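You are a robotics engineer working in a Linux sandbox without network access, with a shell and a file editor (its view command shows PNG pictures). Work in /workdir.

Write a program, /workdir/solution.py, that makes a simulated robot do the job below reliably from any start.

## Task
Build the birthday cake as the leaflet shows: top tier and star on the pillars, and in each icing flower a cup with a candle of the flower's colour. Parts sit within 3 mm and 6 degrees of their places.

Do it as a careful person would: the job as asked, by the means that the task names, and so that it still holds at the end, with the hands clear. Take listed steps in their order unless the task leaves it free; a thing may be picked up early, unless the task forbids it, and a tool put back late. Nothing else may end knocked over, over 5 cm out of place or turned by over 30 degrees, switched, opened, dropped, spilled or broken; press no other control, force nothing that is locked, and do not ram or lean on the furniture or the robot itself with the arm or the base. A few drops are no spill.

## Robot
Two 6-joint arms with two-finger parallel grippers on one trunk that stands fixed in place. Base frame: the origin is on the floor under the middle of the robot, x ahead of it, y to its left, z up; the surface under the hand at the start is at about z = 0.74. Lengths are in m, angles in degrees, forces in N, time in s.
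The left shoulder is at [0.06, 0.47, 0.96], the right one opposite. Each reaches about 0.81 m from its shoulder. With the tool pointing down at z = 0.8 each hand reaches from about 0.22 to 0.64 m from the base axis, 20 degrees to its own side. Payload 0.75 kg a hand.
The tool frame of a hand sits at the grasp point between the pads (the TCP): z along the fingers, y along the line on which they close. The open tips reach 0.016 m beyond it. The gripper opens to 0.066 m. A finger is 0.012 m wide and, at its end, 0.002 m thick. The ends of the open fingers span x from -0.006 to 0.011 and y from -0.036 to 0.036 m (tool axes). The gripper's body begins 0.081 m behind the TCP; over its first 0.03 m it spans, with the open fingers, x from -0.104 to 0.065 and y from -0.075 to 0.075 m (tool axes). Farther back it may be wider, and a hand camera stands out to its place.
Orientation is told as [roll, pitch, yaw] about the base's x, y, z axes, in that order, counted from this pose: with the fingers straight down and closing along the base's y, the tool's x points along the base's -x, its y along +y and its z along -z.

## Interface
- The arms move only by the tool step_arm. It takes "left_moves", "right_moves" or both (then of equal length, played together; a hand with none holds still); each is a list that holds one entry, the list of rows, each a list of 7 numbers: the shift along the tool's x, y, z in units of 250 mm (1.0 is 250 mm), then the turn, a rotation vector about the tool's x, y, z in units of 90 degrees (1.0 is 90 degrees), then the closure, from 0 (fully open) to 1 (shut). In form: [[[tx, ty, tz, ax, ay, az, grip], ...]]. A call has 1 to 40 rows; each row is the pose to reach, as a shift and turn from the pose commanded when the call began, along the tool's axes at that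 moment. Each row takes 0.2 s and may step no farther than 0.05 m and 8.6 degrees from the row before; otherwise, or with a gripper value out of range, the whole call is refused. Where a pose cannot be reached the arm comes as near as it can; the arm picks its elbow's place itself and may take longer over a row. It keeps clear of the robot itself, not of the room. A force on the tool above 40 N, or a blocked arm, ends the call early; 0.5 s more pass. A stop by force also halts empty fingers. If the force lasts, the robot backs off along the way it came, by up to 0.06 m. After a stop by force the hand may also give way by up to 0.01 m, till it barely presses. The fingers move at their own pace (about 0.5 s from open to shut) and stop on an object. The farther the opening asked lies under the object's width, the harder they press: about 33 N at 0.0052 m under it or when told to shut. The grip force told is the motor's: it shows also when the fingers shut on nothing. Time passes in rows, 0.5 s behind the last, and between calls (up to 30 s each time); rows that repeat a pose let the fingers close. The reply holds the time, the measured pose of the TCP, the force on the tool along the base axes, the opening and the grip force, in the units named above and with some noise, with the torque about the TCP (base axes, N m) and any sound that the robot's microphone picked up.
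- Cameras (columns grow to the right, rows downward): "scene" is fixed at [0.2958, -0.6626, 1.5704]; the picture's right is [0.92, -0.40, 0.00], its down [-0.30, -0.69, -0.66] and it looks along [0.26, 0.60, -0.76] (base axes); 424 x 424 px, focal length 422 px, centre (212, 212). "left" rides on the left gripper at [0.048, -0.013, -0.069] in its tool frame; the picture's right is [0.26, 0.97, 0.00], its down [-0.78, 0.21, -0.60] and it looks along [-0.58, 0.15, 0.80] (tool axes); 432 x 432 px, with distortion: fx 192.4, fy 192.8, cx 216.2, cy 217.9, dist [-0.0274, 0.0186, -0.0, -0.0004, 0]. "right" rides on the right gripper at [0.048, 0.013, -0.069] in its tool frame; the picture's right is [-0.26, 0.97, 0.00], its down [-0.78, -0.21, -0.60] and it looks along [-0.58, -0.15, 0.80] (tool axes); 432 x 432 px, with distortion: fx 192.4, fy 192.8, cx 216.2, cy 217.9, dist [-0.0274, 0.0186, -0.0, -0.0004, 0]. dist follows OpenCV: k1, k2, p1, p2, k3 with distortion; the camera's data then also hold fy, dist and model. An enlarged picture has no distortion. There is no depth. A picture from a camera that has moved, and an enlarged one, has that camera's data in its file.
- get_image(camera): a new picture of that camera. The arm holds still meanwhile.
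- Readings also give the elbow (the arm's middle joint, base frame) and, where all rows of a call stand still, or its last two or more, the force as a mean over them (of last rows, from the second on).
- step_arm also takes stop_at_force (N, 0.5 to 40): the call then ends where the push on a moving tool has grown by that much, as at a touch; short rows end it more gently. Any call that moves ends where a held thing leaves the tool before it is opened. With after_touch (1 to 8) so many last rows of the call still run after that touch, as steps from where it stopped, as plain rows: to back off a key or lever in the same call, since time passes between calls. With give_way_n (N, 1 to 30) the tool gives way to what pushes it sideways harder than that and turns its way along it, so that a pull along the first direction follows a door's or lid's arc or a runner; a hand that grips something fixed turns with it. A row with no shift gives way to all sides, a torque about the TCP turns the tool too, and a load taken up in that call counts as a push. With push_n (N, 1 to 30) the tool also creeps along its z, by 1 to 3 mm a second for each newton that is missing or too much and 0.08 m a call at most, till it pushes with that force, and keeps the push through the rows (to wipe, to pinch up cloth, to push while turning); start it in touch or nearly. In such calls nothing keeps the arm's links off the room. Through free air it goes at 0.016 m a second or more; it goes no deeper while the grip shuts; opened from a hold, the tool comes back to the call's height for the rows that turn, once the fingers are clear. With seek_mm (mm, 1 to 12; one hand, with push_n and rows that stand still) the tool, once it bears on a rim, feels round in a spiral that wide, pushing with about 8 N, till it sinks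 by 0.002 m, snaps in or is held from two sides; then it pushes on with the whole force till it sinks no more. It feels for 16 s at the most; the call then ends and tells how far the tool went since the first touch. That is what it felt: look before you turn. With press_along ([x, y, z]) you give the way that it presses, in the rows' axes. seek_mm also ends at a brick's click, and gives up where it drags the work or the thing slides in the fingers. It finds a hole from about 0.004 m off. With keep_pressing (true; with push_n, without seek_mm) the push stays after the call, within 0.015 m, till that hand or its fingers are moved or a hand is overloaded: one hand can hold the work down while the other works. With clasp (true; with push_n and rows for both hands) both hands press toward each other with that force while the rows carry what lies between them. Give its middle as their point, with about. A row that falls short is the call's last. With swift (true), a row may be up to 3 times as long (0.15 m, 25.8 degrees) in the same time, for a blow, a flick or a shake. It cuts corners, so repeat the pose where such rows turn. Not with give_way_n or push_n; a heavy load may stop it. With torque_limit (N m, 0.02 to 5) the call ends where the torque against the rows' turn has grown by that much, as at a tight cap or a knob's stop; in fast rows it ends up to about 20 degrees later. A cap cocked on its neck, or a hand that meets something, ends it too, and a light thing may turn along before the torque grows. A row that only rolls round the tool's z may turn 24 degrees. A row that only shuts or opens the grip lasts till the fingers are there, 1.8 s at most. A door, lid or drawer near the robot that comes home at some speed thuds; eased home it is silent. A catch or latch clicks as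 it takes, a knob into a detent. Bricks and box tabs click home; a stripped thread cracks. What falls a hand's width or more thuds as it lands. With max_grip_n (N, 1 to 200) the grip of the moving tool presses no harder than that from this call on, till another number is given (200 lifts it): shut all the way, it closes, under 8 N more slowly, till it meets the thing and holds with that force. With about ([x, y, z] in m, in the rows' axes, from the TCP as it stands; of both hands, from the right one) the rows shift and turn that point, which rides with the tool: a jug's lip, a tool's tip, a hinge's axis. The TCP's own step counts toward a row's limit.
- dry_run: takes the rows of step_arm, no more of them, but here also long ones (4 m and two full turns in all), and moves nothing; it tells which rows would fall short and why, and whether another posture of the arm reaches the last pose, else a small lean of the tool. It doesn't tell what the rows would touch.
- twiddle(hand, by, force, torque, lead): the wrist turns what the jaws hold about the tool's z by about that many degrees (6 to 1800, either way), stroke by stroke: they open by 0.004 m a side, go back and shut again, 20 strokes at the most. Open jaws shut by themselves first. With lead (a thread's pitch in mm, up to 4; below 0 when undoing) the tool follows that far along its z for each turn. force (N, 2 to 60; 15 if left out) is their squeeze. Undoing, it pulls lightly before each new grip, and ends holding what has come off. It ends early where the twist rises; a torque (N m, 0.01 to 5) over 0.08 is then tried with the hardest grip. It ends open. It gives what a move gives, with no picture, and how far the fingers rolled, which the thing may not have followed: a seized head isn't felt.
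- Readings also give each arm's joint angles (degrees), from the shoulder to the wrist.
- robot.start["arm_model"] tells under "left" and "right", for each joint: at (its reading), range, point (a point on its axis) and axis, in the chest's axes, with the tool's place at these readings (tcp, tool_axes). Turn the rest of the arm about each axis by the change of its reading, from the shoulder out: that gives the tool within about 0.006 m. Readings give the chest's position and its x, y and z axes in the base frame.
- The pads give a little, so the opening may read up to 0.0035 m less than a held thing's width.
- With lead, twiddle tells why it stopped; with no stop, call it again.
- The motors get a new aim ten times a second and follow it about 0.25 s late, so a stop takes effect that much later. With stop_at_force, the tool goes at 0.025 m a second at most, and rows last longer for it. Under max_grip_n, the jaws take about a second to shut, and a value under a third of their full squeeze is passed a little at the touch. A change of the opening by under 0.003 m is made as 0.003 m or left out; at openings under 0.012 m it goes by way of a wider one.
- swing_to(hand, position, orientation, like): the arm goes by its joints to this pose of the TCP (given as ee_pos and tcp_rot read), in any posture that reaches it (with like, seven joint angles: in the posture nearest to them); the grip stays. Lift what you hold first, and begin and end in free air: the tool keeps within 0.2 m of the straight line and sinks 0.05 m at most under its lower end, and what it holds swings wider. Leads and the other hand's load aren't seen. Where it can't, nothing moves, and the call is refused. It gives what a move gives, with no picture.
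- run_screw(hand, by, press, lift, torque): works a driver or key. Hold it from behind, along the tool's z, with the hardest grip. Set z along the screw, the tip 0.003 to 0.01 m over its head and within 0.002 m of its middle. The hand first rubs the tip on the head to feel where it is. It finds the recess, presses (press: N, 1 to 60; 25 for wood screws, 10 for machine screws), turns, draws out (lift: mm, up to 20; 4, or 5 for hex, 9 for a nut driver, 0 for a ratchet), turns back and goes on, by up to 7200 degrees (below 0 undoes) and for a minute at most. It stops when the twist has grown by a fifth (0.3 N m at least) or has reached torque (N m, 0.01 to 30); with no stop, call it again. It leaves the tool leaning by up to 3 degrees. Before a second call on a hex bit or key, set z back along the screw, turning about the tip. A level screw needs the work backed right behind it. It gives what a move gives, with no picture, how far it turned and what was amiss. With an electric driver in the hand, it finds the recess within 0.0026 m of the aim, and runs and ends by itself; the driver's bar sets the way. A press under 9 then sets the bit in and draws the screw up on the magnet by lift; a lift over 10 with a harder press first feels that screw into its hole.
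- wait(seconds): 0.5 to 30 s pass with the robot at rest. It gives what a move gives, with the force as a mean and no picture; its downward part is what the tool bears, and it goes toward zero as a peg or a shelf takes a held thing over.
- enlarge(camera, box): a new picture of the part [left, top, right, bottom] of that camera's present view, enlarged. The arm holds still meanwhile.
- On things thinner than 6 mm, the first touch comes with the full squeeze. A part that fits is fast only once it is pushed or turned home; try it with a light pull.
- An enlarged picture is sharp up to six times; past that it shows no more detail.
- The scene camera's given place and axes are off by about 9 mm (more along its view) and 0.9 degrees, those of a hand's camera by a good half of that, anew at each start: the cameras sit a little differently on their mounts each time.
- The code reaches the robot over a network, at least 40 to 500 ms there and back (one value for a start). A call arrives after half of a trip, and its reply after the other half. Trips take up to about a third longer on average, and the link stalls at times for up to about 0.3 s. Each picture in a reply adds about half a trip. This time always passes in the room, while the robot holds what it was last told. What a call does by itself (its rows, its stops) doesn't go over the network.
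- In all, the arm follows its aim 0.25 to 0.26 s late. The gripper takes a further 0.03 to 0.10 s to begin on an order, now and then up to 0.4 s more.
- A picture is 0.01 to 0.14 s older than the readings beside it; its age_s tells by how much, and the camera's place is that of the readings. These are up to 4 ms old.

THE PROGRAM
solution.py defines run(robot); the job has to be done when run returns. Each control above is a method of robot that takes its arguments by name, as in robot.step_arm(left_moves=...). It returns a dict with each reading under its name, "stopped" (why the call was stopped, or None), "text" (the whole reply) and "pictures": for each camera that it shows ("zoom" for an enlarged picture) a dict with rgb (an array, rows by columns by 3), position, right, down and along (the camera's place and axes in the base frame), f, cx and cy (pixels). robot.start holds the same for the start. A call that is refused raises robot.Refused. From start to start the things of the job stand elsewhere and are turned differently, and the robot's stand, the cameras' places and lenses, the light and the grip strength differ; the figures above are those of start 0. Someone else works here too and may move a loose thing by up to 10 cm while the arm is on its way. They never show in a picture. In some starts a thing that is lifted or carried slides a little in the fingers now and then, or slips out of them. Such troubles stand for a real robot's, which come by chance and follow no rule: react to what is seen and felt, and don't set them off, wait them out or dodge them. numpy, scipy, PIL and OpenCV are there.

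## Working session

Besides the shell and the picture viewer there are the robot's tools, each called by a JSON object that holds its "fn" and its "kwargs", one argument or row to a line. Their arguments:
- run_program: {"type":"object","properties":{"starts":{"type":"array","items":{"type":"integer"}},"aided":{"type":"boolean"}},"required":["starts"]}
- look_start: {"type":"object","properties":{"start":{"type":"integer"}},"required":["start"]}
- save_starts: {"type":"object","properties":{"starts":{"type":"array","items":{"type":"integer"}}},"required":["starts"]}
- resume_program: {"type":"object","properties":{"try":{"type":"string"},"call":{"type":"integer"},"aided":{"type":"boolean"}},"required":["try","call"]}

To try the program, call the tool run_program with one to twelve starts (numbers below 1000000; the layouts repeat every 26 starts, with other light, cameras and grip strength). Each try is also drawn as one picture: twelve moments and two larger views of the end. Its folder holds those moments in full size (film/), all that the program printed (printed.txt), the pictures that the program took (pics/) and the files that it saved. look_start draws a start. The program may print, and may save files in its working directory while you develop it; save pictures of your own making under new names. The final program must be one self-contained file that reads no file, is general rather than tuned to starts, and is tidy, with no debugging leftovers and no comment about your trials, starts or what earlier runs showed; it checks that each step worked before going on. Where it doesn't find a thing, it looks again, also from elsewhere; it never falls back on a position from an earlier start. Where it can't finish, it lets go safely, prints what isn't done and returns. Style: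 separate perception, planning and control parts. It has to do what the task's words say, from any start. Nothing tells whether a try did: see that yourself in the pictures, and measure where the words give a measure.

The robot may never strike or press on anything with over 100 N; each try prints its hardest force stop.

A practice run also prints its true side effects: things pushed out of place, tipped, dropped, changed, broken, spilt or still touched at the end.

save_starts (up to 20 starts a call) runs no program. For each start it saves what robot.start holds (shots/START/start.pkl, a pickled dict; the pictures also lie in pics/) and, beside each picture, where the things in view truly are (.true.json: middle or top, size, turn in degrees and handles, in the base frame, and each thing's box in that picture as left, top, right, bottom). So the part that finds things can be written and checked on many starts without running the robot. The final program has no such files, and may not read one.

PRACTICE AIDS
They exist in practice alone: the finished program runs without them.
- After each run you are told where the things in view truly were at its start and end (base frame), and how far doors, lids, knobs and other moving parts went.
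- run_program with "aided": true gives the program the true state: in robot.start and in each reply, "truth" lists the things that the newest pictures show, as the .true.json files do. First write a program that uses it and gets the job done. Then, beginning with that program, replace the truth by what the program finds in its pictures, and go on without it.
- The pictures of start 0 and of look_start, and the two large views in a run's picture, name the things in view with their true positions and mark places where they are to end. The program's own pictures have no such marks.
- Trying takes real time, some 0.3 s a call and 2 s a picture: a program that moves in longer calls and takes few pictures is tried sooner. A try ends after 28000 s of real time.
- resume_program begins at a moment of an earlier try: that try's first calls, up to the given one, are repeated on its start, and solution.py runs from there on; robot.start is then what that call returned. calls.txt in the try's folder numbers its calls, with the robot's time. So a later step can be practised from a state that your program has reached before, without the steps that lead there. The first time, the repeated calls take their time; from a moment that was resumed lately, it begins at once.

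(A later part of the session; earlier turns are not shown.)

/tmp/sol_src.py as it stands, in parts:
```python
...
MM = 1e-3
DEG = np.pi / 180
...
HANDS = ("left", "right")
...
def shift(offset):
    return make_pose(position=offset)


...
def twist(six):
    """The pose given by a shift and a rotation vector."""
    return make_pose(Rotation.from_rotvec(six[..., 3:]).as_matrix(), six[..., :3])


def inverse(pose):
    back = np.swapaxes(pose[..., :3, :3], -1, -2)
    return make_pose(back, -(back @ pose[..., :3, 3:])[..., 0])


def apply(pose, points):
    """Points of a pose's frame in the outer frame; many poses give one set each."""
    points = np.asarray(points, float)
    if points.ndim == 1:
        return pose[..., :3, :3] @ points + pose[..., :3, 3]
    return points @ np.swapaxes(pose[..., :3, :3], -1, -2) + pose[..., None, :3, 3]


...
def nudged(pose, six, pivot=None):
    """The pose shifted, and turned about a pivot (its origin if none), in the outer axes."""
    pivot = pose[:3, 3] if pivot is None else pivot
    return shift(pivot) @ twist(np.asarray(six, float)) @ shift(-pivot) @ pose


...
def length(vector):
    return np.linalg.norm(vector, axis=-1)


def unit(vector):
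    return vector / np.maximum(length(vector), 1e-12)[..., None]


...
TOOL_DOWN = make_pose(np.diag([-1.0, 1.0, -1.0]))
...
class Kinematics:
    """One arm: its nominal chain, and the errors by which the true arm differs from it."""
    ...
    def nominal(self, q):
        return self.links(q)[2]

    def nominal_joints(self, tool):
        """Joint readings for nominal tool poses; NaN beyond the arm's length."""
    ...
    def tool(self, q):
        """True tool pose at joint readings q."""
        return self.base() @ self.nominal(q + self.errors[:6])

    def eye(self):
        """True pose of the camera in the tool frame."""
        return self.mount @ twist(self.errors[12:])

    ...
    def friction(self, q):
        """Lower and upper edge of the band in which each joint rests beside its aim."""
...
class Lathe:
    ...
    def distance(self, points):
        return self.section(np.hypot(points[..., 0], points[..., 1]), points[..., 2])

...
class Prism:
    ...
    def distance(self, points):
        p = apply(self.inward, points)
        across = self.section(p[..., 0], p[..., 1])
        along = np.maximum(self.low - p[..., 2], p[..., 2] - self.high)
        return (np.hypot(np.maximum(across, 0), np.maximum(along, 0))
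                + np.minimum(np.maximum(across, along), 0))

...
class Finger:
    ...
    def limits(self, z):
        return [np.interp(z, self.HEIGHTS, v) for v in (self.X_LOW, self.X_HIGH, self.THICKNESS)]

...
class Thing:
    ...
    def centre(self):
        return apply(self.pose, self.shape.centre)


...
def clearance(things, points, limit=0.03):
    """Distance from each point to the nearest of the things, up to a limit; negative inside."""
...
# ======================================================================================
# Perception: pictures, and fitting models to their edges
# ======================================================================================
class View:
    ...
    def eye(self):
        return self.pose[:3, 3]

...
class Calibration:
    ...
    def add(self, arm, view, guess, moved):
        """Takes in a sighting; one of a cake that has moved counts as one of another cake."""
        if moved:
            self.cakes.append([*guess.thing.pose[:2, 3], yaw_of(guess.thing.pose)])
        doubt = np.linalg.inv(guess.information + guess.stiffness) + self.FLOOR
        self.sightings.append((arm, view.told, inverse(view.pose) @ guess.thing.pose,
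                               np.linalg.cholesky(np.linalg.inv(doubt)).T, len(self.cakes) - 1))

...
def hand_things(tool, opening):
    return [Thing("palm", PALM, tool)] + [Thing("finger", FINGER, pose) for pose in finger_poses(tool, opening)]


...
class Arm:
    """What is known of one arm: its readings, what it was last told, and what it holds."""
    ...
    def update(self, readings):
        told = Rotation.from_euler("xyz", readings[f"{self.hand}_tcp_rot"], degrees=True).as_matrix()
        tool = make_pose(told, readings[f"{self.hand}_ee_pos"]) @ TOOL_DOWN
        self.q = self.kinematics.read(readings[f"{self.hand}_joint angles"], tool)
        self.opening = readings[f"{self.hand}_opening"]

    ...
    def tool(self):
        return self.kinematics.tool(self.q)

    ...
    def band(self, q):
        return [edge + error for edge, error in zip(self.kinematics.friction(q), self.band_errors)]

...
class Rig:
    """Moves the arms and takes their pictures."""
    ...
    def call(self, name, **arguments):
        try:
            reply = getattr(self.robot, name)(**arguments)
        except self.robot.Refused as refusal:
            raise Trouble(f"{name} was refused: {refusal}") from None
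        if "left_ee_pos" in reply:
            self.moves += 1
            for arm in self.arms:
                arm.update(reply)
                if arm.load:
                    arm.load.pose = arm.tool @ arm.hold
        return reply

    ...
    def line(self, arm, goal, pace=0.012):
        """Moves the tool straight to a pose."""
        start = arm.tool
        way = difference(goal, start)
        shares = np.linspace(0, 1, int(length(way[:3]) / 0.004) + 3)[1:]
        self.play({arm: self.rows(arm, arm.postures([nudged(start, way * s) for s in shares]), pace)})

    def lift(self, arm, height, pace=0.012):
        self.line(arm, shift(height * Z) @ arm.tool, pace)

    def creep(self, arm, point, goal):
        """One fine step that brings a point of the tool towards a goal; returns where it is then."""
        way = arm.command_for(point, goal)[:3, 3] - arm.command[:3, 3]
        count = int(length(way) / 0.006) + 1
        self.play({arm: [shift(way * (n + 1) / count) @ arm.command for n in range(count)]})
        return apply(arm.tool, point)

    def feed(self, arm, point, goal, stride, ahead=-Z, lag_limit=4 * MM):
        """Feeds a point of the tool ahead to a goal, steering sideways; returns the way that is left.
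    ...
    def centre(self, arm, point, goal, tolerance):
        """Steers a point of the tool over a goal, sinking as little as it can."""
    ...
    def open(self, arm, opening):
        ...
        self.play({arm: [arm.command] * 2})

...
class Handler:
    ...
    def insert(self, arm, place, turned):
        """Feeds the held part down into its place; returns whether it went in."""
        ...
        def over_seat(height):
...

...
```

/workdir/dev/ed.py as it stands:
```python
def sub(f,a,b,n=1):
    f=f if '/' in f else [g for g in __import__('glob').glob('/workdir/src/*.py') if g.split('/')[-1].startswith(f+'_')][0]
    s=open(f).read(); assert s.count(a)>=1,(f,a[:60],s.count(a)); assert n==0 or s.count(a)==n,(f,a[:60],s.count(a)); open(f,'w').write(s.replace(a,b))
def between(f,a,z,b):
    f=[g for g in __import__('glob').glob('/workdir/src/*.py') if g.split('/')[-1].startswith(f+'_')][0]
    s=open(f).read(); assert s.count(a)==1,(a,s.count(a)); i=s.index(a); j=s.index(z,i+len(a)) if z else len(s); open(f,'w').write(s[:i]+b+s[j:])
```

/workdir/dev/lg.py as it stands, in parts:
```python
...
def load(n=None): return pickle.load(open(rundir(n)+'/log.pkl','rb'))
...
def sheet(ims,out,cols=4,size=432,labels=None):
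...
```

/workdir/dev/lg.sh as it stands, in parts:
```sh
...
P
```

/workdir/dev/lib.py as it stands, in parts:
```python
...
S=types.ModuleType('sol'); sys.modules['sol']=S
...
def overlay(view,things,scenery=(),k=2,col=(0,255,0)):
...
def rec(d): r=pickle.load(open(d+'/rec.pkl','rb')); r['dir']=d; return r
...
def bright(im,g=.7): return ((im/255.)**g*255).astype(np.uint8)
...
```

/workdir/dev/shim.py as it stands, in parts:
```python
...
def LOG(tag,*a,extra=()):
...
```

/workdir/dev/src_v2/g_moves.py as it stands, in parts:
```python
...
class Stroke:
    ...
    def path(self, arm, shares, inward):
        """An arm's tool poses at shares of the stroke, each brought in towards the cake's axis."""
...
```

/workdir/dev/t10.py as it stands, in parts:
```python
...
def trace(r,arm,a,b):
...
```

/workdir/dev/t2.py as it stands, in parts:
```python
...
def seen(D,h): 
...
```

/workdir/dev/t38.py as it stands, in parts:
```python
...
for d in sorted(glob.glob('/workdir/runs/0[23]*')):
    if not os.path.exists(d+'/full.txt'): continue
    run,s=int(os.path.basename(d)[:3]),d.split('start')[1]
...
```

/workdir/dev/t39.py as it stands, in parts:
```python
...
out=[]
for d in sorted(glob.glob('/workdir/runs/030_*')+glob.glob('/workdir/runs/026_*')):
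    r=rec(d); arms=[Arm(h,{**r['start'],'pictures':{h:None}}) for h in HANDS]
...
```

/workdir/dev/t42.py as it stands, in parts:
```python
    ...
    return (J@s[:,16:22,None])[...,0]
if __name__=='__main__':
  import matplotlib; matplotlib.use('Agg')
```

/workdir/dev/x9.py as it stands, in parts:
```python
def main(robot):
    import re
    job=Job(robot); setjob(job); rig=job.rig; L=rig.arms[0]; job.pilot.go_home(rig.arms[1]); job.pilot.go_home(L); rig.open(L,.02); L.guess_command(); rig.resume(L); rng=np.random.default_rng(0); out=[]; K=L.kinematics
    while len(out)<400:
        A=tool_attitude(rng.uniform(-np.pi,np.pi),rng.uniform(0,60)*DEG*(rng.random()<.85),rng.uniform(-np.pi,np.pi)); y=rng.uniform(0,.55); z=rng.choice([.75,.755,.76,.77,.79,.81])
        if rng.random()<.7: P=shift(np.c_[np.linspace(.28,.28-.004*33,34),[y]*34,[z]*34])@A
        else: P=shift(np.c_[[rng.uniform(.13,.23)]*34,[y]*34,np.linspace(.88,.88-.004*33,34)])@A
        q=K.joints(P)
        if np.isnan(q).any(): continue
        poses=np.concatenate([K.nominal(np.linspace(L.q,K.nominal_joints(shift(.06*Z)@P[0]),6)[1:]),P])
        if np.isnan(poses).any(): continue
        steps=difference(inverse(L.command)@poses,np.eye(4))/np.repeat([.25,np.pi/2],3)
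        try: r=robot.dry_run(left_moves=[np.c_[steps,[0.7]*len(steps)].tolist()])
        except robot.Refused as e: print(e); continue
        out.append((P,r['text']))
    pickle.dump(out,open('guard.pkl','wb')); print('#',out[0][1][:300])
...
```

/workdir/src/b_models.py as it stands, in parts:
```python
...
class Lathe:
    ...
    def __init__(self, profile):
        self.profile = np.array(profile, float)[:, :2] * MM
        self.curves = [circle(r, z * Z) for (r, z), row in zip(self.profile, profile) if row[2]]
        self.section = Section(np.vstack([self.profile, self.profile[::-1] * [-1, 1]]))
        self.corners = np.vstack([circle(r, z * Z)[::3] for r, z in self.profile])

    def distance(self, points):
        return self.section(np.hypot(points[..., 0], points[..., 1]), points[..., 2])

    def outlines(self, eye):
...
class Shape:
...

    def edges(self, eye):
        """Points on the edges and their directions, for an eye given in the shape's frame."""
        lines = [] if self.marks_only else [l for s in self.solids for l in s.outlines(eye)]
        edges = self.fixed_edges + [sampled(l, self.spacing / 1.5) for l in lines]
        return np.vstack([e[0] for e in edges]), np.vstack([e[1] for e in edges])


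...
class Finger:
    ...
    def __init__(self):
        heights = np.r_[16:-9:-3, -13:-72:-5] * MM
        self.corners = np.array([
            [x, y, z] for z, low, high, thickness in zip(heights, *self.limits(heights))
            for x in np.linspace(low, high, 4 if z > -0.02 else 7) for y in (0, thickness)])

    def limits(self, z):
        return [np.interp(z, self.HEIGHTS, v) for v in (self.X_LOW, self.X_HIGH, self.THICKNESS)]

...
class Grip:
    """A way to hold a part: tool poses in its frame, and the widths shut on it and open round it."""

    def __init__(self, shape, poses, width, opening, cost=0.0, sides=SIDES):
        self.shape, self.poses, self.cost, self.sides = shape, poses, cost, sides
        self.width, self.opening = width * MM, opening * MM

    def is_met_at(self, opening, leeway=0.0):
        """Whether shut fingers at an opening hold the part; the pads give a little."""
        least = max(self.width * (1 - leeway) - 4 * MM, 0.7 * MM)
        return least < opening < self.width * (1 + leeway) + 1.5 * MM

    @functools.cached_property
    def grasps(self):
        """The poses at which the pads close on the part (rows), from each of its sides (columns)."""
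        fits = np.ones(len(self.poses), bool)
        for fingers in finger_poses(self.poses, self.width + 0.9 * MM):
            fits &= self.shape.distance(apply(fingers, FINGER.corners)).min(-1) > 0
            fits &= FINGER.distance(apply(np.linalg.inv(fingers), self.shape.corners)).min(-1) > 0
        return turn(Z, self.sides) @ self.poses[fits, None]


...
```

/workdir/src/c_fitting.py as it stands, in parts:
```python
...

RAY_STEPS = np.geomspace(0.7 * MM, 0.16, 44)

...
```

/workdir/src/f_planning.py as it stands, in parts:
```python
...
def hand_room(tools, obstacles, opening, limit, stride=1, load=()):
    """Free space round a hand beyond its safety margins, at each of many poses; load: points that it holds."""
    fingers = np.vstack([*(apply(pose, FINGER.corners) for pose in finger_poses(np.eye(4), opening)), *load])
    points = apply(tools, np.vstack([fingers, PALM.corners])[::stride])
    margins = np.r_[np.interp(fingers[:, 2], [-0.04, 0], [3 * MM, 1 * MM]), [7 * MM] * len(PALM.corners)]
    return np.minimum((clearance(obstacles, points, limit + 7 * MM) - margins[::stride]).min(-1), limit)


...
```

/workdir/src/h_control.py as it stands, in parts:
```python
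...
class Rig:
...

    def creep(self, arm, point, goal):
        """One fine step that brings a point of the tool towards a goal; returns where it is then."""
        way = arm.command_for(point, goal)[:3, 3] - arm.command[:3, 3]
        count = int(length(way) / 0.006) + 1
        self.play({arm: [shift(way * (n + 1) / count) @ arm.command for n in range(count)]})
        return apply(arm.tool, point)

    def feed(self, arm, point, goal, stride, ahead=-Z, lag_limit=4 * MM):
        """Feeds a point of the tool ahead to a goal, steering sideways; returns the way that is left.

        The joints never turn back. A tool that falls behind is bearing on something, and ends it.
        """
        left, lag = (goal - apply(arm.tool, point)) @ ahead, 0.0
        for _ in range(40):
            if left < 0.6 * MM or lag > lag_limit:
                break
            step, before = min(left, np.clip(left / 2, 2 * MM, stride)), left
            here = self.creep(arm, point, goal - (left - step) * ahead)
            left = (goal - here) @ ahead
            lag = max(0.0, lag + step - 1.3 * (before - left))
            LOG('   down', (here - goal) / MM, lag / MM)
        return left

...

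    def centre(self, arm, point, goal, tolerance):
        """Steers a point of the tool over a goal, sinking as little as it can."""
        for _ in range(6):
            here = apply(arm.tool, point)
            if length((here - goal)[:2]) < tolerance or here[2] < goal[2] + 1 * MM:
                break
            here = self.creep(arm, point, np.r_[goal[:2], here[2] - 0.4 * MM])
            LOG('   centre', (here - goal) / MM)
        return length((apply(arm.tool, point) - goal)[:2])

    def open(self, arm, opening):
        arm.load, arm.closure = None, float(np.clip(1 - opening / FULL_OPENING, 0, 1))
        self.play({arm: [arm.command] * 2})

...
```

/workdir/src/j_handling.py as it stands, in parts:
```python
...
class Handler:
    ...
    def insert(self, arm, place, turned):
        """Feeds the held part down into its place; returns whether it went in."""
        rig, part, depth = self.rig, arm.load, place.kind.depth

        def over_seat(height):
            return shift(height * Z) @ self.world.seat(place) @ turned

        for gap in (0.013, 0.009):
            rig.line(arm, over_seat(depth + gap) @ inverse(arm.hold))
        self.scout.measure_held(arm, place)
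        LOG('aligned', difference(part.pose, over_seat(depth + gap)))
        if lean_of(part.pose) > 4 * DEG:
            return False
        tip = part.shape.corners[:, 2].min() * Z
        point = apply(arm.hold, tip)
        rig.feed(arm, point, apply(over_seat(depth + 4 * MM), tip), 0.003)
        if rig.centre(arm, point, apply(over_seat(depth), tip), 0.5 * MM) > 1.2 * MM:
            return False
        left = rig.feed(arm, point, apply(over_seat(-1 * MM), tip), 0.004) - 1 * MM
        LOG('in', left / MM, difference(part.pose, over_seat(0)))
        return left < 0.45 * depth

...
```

```bash
cd /workdir/dev; cat > t44.py <<'P'
# closed-loop emulation of the joints, for the fine controller
from lib import *
import re
S.LOG=lambda *a,**k:None
def cases():
    if os.path.exists('fine.pkl'): return pickle.load(open('fine.pkl','rb'))
    out=[]
    from t35 import state
    for d in sorted(glob.glob('/workdir/runs/030_*')):
        r=rec(d); txt=open(d+'/full.txt').read()
        for m in re.finditer(r'(\d+) aligned',txt):
            c=int(m[1]); rep=[l['reply'] for l in r['log'][:c] if 'left_ee_pos' in l.get('reply',{})][-1]
            hand='left' if 'left_moves' in r['log'][c-3]['args'] else 'right'
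            a=Arm(hand,{**rep,'pictures':{hand:None}}); out.append((hand,a.q))
    pickle.dump(out,open('fine.pkl','wb')); return out
class Fake:
    Refused=KeyError
    def __init__(s,hand,q,rng):
        s.hand,s.rng,s.K=hand,rng,Kinematics(hand); s.q=q.copy(); s.bias=rng.normal(size=6)*[.03,.15,.1,.06,.08,.06]*DEG; s.wide=1+rng.normal(size=6)*.1
        s.aim=q-s.K.friction(q).mean(0); s.cmd=s.K.nominal(s.aim); s.n=0; s.start={**s.read(),'pictures':{h:None for h in HANDS}}; s.trace=[]
    def read(s):
        o={'stopped':None}
        for h in HANDS:
            K=s.K if h==s.hand else Kinematics(h); T=K.nominal(s.q)
            o.update({h+'_ee_pos':np.round(T[:3,3]+s.rng.normal(size=3)*5e-5,4),h+'_tcp_rot':np.round(Rotation.from_matrix((T@TOOL_DOWN)[:3,:3]).as_euler('xyz',degrees=True),1),h+'_opening':.01,h+'_joint angles':np.round(np.insert(s.q*K.signs/DEG,2,0),1)})
        return o
    def step_arm(s,**k):
        s.n+=1; P=s.cmd@twist(np.array(k[s.hand+'_moves'][0])[:,:6]*np.repeat([.25,np.pi/2],3)); s.cmd=P[-1]
        for p in P:
            e=np.r_[s.rng.normal(size=3)*.33*MM,s.rng.normal(size=3)*.1*DEG]; a=s.K.nominal_joints(nudged(p,e))
            if np.isfinite(a).all(): s.aim=a
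            lo,hi=s.K.friction(s.q); mid,half=(lo+hi)/2+s.bias,(hi-lo)/2*s.wide
            s.q=s.aim+np.clip(s.q-s.aim,mid-half,mid+half)
        s.q=s.q-(s.q-s.aim-mid)*np.array([.08,.02,.06,.06,.06,.06]); s.trace.append(s.K.nominal(s.q))
        return s.read()
def trial(fn,n=1,seed=0):
    rng=np.random.default_rng(seed); res=[]
    for hand,q in cases()*n:
        K=Kinematics(hand); T=K.nominal(q); q0=K.nominal_joints(shift([0,0,.012])@T)
        if not np.isfinite(q0).all(): continue
        f=Fake(hand,q0,rng); rig=Rig(f); a=rig.arms[hand=='right']; a.command,a.sure=f.cmd.copy(),True
        tip=T[:3,3]-.025*Z; point=apply(inverse(T),tip); mouth=tip-.009*Z
        for g in (.004,0): rig.line(a,shift(g*Z)@T)
        mouth=mouth+np.r_[rng.normal(size=2)*.4*MM,0]; n0=f.n
        ok=fn(rig,a,point,mouth); n1=f.n
        if ok: rig.feed(a,point,mouth-.013*Z,.004)
        tr=np.array([apply(t,point)-mouth for t in f.trace[n0-1:]]); low=np.flatnonzero(tr[:,2]<0)
        if len(low) and low[0]>0: i=low[0]; w=tr[i-1,2]/(tr[i-1,2]-tr[i,2]); miss=length((tr[i-1]*(1-w)+tr[i]*w)[:2])
        else: miss=np.nan
        res.append((ok,n1-n0,miss/MM,tr[:n1-n0+1,2].min()/MM))
    R=np.array(res,float); ok=R[:,0]>0
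    print(f'ok {ok.mean():.3f} steps {R[:,1].mean():.1f} miss at mouth p50/90/99',np.nanpercentile(R[:,2],[50,90,99]).round(2),'lowest p1/5',np.percentile(R[:,3],[1,5]).round(1),len(R))
def old(rig,a,point,mouth):
    rig.feed(a,point,mouth+4*MM*Z,.003); return rig.centre(a,point,mouth,.5*MM)<=1.2*MM
if __name__=='__main__': trial(old,2)
P
time python3 t44.py; grep -ac 'aligned' ../runs/030_*/full.txt | awk -F: '{s+=$2} END{print s}'
```

```text
ok 0.917 steps 3.4 miss at mouth p50/90/99 [0.46 0.95 2.16] lowest p1/5 [-0.9 -0.1] 288
144
real	0m15.226s
user	0m15.025s
sys	0m0.206s
```

```bash
cd /workdir/dev; cat > t45.py <<'P'
from t44 import *
P=dict(shrink=1,gain=1,cap=9,trust=.4,trust2=.8)
def command_for(self, point, goal):
        probes = np.vstack([np.zeros(3), np.eye(3) * MM])
        aims = self.kinematics.nominal_joints(shift(probes) @ self.command)
        places = apply(self.kinematics.tool(self.q + np.vstack([np.zeros(6), np.eye(6) * 1e-4])), point)
        by_shift, by_joint = (aims[1:] - aims[0]).T / MM, (places[1:] - places[0]).T / 1e-4
        off, (low, high), step = self.q - aims[0], self.band(self.q), np.zeros(3)
        low,high=(off+P['shrink']*f(e-off,0) for f,e in ((np.minimum,low),(np.maximum,high)))
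        way=goal-places[0]; way[:2]*=min(P['gain'],P['cap']*MM/max(length(way[:2]),1e-9))
        for _ in range(30):
            pulled = off - by_shift @ step
            moved = np.clip(pulled, low, high) - pulled
            step += 0.6 * (way - by_joint @ moved)
        return shift(step) @ self.command
def learn_band(self, moved):
        off, (low, high) = self.q - self.aim, self.band(self.q)
        trailing = [(moved > 0.08 * DEG) & (2 * off < low + high), (moved < -0.08 * DEG) & (2 * off > low + high)]
        trust = np.where([off < low, off > high], P['trust2'], P['trust'] * np.array(trailing))
        self.band_errors = np.clip(self.band_errors + trust * (off - [low, high]), -1.5 * DEG, 1.5 * DEG)
Arm.command_for=command_for; Arm.learn_band=learn_band
def new(rig,a,point,mouth,catch=.8*MM):
    for _ in range(30):
        here=apply(a.tool,point); aside,height=length((here-mouth)[:2]),(here-mouth)[2]
        if height<P['stop']*MM and aside<catch: return True
        if height<1.5*MM: rig.lift(a,8*MM)
        else: rig.creep(a,point,np.r_[mouth[:2],here[2]-np.clip(P['frac']*(height-2*MM),.5*MM,2*MM)])
    return False
P.update(stop=3.5,frac=.4)
base=dict(P)
for o in [{},dict(shrink=.7),dict(gain=.6),dict(shrink=.7,gain=.6),dict(shrink=.5,gain=.8),dict(shrink=.7,gain=.7,trust=0,trust2=0),dict(shrink=.7,gain=.7,trust=.2,trust2=.3),dict(shrink=.7,gain=.7,trust=.4,trust2=.2)]:
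    P.update(base); P.update(o); print(o,end=' '); trial(new,2)
P
time python3 t45.py
```

```text
{} Traceback (most recent call last):
  File "/workdir/dev/t45.py", line 32, in <module>
    P.update(base); P.update(o); print(o,end=' '); trial(new,2)
                                                   ~~~~~^^^^^^^
  File "/workdir/dev/t44.py", line 45, in trial
    ok=fn(rig,a,point,mouth); n1=f.n
  File "/workdir/dev/t45.py", line 27, in new
    else: rig.creep(a,point,np.r_[mouth[:2],here[2]-np.clip(P['frac']*(height-2*MM),.5*MM,2*MM)])
          ~~~~~~~~~^^^^^^^^^^^^^^^^^^^^^^^^^^^^^^^^^^^^^^^^^^^^^^^^^^^^^^^^^^^^^^^^^^^^^^^^^^^^^^
  File "/tmp/sol_src.py", line 1890, in creep
    count = int(length(way) / 0.006) + 1
            ~~~^^^^^^^^^^^^^^^^^^^^^
ValueError: cannot convert float NaN to integer

real	0m8.392s
user	0m8.336s
sys	0m0.102s
```

```bash
cd /workdir/dev; python3 - <<'P'
s=open('t44.py').read()
s=s.replace("        ok=fn(rig,a,point,mouth); n1=f.n\n        if ok: rig.feed(a,point,mouth-.013*Z,.004)\n","        try:\n            ok=fn(rig,a,point,mouth); n1=f.n\n            if ok: rig.feed(a,point,mouth-.013*Z,.004)\n        except (ValueError,Trouble): ok=False; n1=f.n; print('nan',(q/DEG)[2].round(),end=' ')\n")
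open('t44.py','w').write(s)
P
time python3 t45.py; python3 -c "
import pickle,numpy as np
print(np.sort(np.degrees([q[2] for h,q in pickle.load(open('fine.pkl','rb'))])).round()[:30])"
```

```text
{} nan 31.0 ok 0.997 steps 4.4 miss at mouth p50/90/99 [0.42 1.12 1.7 ] lowest p1/5 [-1.8 -0.1] 288
{'shrink': 0.7} ok 1.000 steps 3.9 miss at mouth p50/90/99 [0.46 1.03 1.64] lowest p1/5 [-0.1  0.8] 288
{'gain': 0.6} ok 1.000 steps 3.8 miss at mouth p50/90/99 [0.39 0.82 1.18] lowest p1/5 [-0.3  0.5] 288
{'shrink': 0.7, 'gain': 0.6} ok 1.000 steps 3.8 miss at mouth p50/90/99 [0.44 1.05 1.48] lowest p1/5 [-1.3  0.3] 288
{'shrink': 0.5, 'gain': 0.8} ok 1.000 steps 4.3 miss at mouth p50/90/99 [0.54 1.15 1.84] lowest p1/5 [-1.   0.5] 288
{'shrink': 0.7, 'gain': 0.7, 'trust': 0, 'trust2': 0} ok 0.997 steps 4.4 miss at mouth p50/90/99 [0.49 0.99 1.74] lowest p1/5 [-1.2  0. ] 288
{'shrink': 0.7, 'gain': 0.7, 'trust': 0.2, 'trust2': 0.3} ok 1.000 steps 4.2 miss at mouth p50/90/99 [0.43 0.95 1.37] lowest p1/5 [-0.9  0.5] 288
{'shrink': 0.7, 'gain': 0.7, 'trust': 0.4, 'trust2': 0.2} ok 1.000 steps 4.4 miss at mouth p50/90/99 [0.43 1.03 1.82] lowest p1/5 [-0.5  0.5] 288
[31. 38. 41. 42. 42. 43. 45. 47. 47. 48. 48. 48. 48. 48. 48. 49. 49. 49.
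 49. 49. 49. 49. 49. 50. 50. 50. 50. 50. 50. 50.]
real	2m5.395s
user	2m5.070s
sys	0m0.063s
```

```bash
cd /workdir/dev; python3 - <<'P'
from ed import *
sub('h','''    def creep(self, arm, point, goal):
        """One fine step that brings a point of the tool towards a goal; returns where it is then."""
        way = arm.command_for(point, goal)[:3, 3] - arm.command[:3, 3]
''','''    def creep(self, arm, point, goal, step):
        """One fine step of a point of the tool, steering sideways for a goal; returns where it is then."""
        here = apply(arm.tool, point)
        aside = goal - here - (goal - here) @ unit(step) * unit(step)
        way = arm.command_for(point, here + step + 0.6 * aside)[:3, 3] - arm.command[:3, 3]
''')
sub('h','here = self.creep(arm, point, goal - (left - step) * ahead)','here = self.creep(arm, point, goal, step * ahead)')
between('h','    def centre(self','    def open(self','''    def aim_at(self, arm, point, mouth):
        """Steers a point of the tool down to just over the mouth of a hole; returns whether it got there."""
        for _ in range(40):
            off = apply(arm.tool, point) - mouth
            LOG('   centre', off / MM)
            if off[2] < 3.2 * MM and length(off[:2]) < 0.8 * MM:
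                return True
            if off[2] < 1.5 * MM:
                self.lift(arm, 8 * MM)
            else:
                self.creep(arm, point, mouth, -Z * np.clip(0.4 * (off[2] - 2 * MM), 0.5 * MM, 2 * MM))
        return False

''')
sub('j','''        rig.feed(arm, point, apply(over_seat(depth + 4 * MM), tip), 0.003)
        if rig.centre(arm, point, apply(over_seat(depth), tip), 0.5 * MM) > 1.2 * MM:
''','''        if not rig.aim_at(arm, point, apply(over_seat(depth), tip)):
''')
sub('c','RAY_STEPS = np.geomspace(0.7 * MM, 0.16, 44)','RAY_STEPS = np.r_[np.geomspace(0.7, 18, 26), np.arange(20, 160, 2.2)] * MM')
sub('b','''        self.corners = np.array([
            [x, y, z] for z, low, high, thickness in zip(heights, *self.limits(heights))
            for x in np.linspace(low, high, 4 if z > -0.02 else 7) for y in (0, thickness)])
''','''        self.corners = np.vstack([
            [[x, y, z] for x in np.linspace(low, high, 4 if z > -0.02 else 7) for y in (0, thickness)]
            + [[x, y, z] for x in (low, high) for y in np.arange(0, thickness - 4 * MM, 7 * MM)[1:].tolist() or [0]]
            for z, low, high, thickness in zip(heights, *self.limits(heights))])
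''')
P
cat t32.py; ./lg.sh 030 57 395 460 | cut -c1-200
```

```text
from lib import *
def cases(run,tag):
    for d in sorted(glob.glob(f'/workdir/runs/{run:03d}_start*')):
        r=rec(d); M=[(n,loads(b)) for n,t,b in r['marks'] if t=='view']; M=[(n,m) for n,m in M if m[0]==tag]
        for (n,(_,v1,th)),(_,(_,v2,_)) in zip(M[::2],M[1::2]):
            yield int(d.split('start')[1]),n,[unslim(v1,d),unslim(v2,d)],th
def tool_of(view,index):
    return [t for t in view.occluders if t.name=='palm'][index].pose
if __name__=='__main__':
    ims=[];lab=[]
    for s,n,V,th in cases(30,'offered'):
        if (s,n) in ((44,459),(45,462),(45,523),(54,493),(44,761),(45,692)):
            for v in V: v.rgb=bright(v.rgb,.8); ims.append(overlay(v,[th[-1]],[])); lab.append(f'{s} {n}')
    sheet(ims,'/workdir/pics/o.png',4,380,lab)
395 confirm [0.96/152] -0.1 -0.1 0 / 1.2 1.3 -0.2;
404 gripped cup 1.0 -0.4 2.0 / -1.2 -1.3 0.3; 0.0146
411 measure [0.84/263] 0 0 0 / 0 0.1 0.1; [0.94/237] 0.3 -0.4 -0.1 / 0 0 0;
411 slid 9.0 0.6 2.1 / 2.0 -35.2 0.3;
416 measure [0.84/253] 0 0 -0.1 / 0 0 0.2; [0.89/222] 0.3 0 0.2 / 0 0 0;
416 slid 0.1 -0.2 0.3 / -0.1 0.1 0.2;
420 measure [0.86/255] 0 0 0 / 0 0 0.2; [0.92/167] -0.2 0 -0.2 / 0 0 0;
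420 slid -0.1 0.1 -0.3 / 0 0.1 0.5;
420 aligned -0.2 0.4 -1.1 / 0 0.2 0.4;
428 in -0.70 0.5 -0.4 -0.7 / 0.2 0.1 0.6;
432 measure [0.90/269] 0.2 0.1 -0.8 / 0.3 -0.1 0.6; [0.90/148] -0.1 0.3 -0.1 / 0 0 0;
432 sits 0.3 -0.2 -0.7; 0.24 0
@432 432 TRANSFER left cup 331.0 197.4 754.7; HAND 417.0 -16.9 1025.5; 0.61 1
438 confirm [0.85/35] 0.1 -0.4 -0.2 / -0.2 0 -0.1;
445 gripped cup -0.3 -0.9 -0.2 / 0.2 0.2 0.2; 0.0029
454 offered [0.93/126] 0.2 0.3 -0.9 / 1.3 -0.3 0.2; [0.24/120] 0.5 4.6 -5.4 / 1.8 -0.2 0.6;
454 SETBACK the cup does not show well in the fingers
@454 454 TRANSFER left cup 416.8 -17.7 1024.5; HAND 417.1 -16.7 1025.7; 0.11 1
```

```bash
cd /workdir/dev; python3 - <<'P'
from ed import *
between('b','        self.corners = np.vstack([\n            [[x, y, z]','\n    def limits','''        self.corners = np.vstack([self.section(z) for z in heights])

    def section(self, z):
        """Points round the finger at a height."""
        low, high, thickness = self.limits(z)
        faces = [[x, y, z] for x in np.linspace(low, high, 4 if z > -0.02 else 7) for y in (0, thickness)]
        flanks = [[x, y, z] for x in (low, high) for y in np.linspace(0, thickness, int(thickness / 0.008) + 2)[1:-1]]
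        return np.array(faces + flanks)
''')
sub('b','''    def edges(self, eye):
        """Points on the edges and''','''    @functools.cached_property
    def core(self):
        """Balls that fill the shape along its z axis: their centres and radii."""
        low, high = self.corners[:, 2].min(), self.corners[:, 2].max()
        centres = np.outer(np.linspace(low, high, int((high - low) / 0.008) + 2), Z)
        return centres, np.maximum(-self.distance(centres), 0)

    def edges(self, eye):
        """Points on the edges and''')
sub('f','''    return np.minimum((clearance(obstacles, points, limit + 7 * MM) - margins[::stride]).min(-1), limit)
''','''    spare = (clearance(obstacles, points, limit + 7 * MM) - margins[::stride]).min(-1)
    slender = [thing for thing in obstacles if thing.name in ("pillar", "star", "candle")]
    if slender:    # these may reach in between the hand's points
        centres = apply(inverse(tools), np.vstack([apply(thing.pose, thing.shape.core[0]) for thing in slender]))
        radii = np.concatenate([thing.shape.core[1] for thing in slender])
        hand = hand_things(np.eye(4), opening)
        for members, margin in ((hand[:1], 7 * MM), (hand[1:], 3 * MM)):
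            spare = np.minimum(spare, (clearance(members, centres, limit + 0.015) - radii).min(-1) - margin)
    return np.minimum(spare, limit)
''')
P
cat > t46.py <<'P'
from t32 import *
C=list(cases(30,'offered')); print([(s,n) for s,n,_,_ in C]); seen=set(); ims=[];lab=[]
for s,n,V,th in C:
    key=(s,tuple(np.round(V[0].eye*30)),n//60)
    if key in seen: continue
    seen.add(key)
    for v in V: v.rgb=bright(v.rgb,.8); ims.append(overlay(v,[th[-1]],[])); lab.append(f'{s} {n}')
sheet(ims[:30],'/workdir/pics/o.png',6,320,lab); print(len(ims))
P
python3 t46.py
```

```text
[(41, 505), (41, 567), (41, 1106), (42, 452), (42, 507), (42, 515), (42, 522), (42, 580), (42, 888), (43, 495), (43, 760), (43, 980), (43, 1232), (44, 459), (44, 466), (44, 473), (44, 480), (44, 510), (44, 518), (44, 571), (44, 625), (44, 761), (44, 1193), (45, 462), (45, 523), (45, 527), (45, 587), (45, 652), (45, 692), (45, 696), (45, 1097), (45, 1203), (45, 1207), (54, 431), (54, 438), (54, 493), (54, 568), (54, 575), (54, 631), (54, 689), (54, 1146), (57, 454), (57, 461), (57, 468), (57, 475), (57, 546), (57, 554), (57, 561), (57, 568), (57, 602), (57, 609), (57, 616), (57, 623)]
72
```

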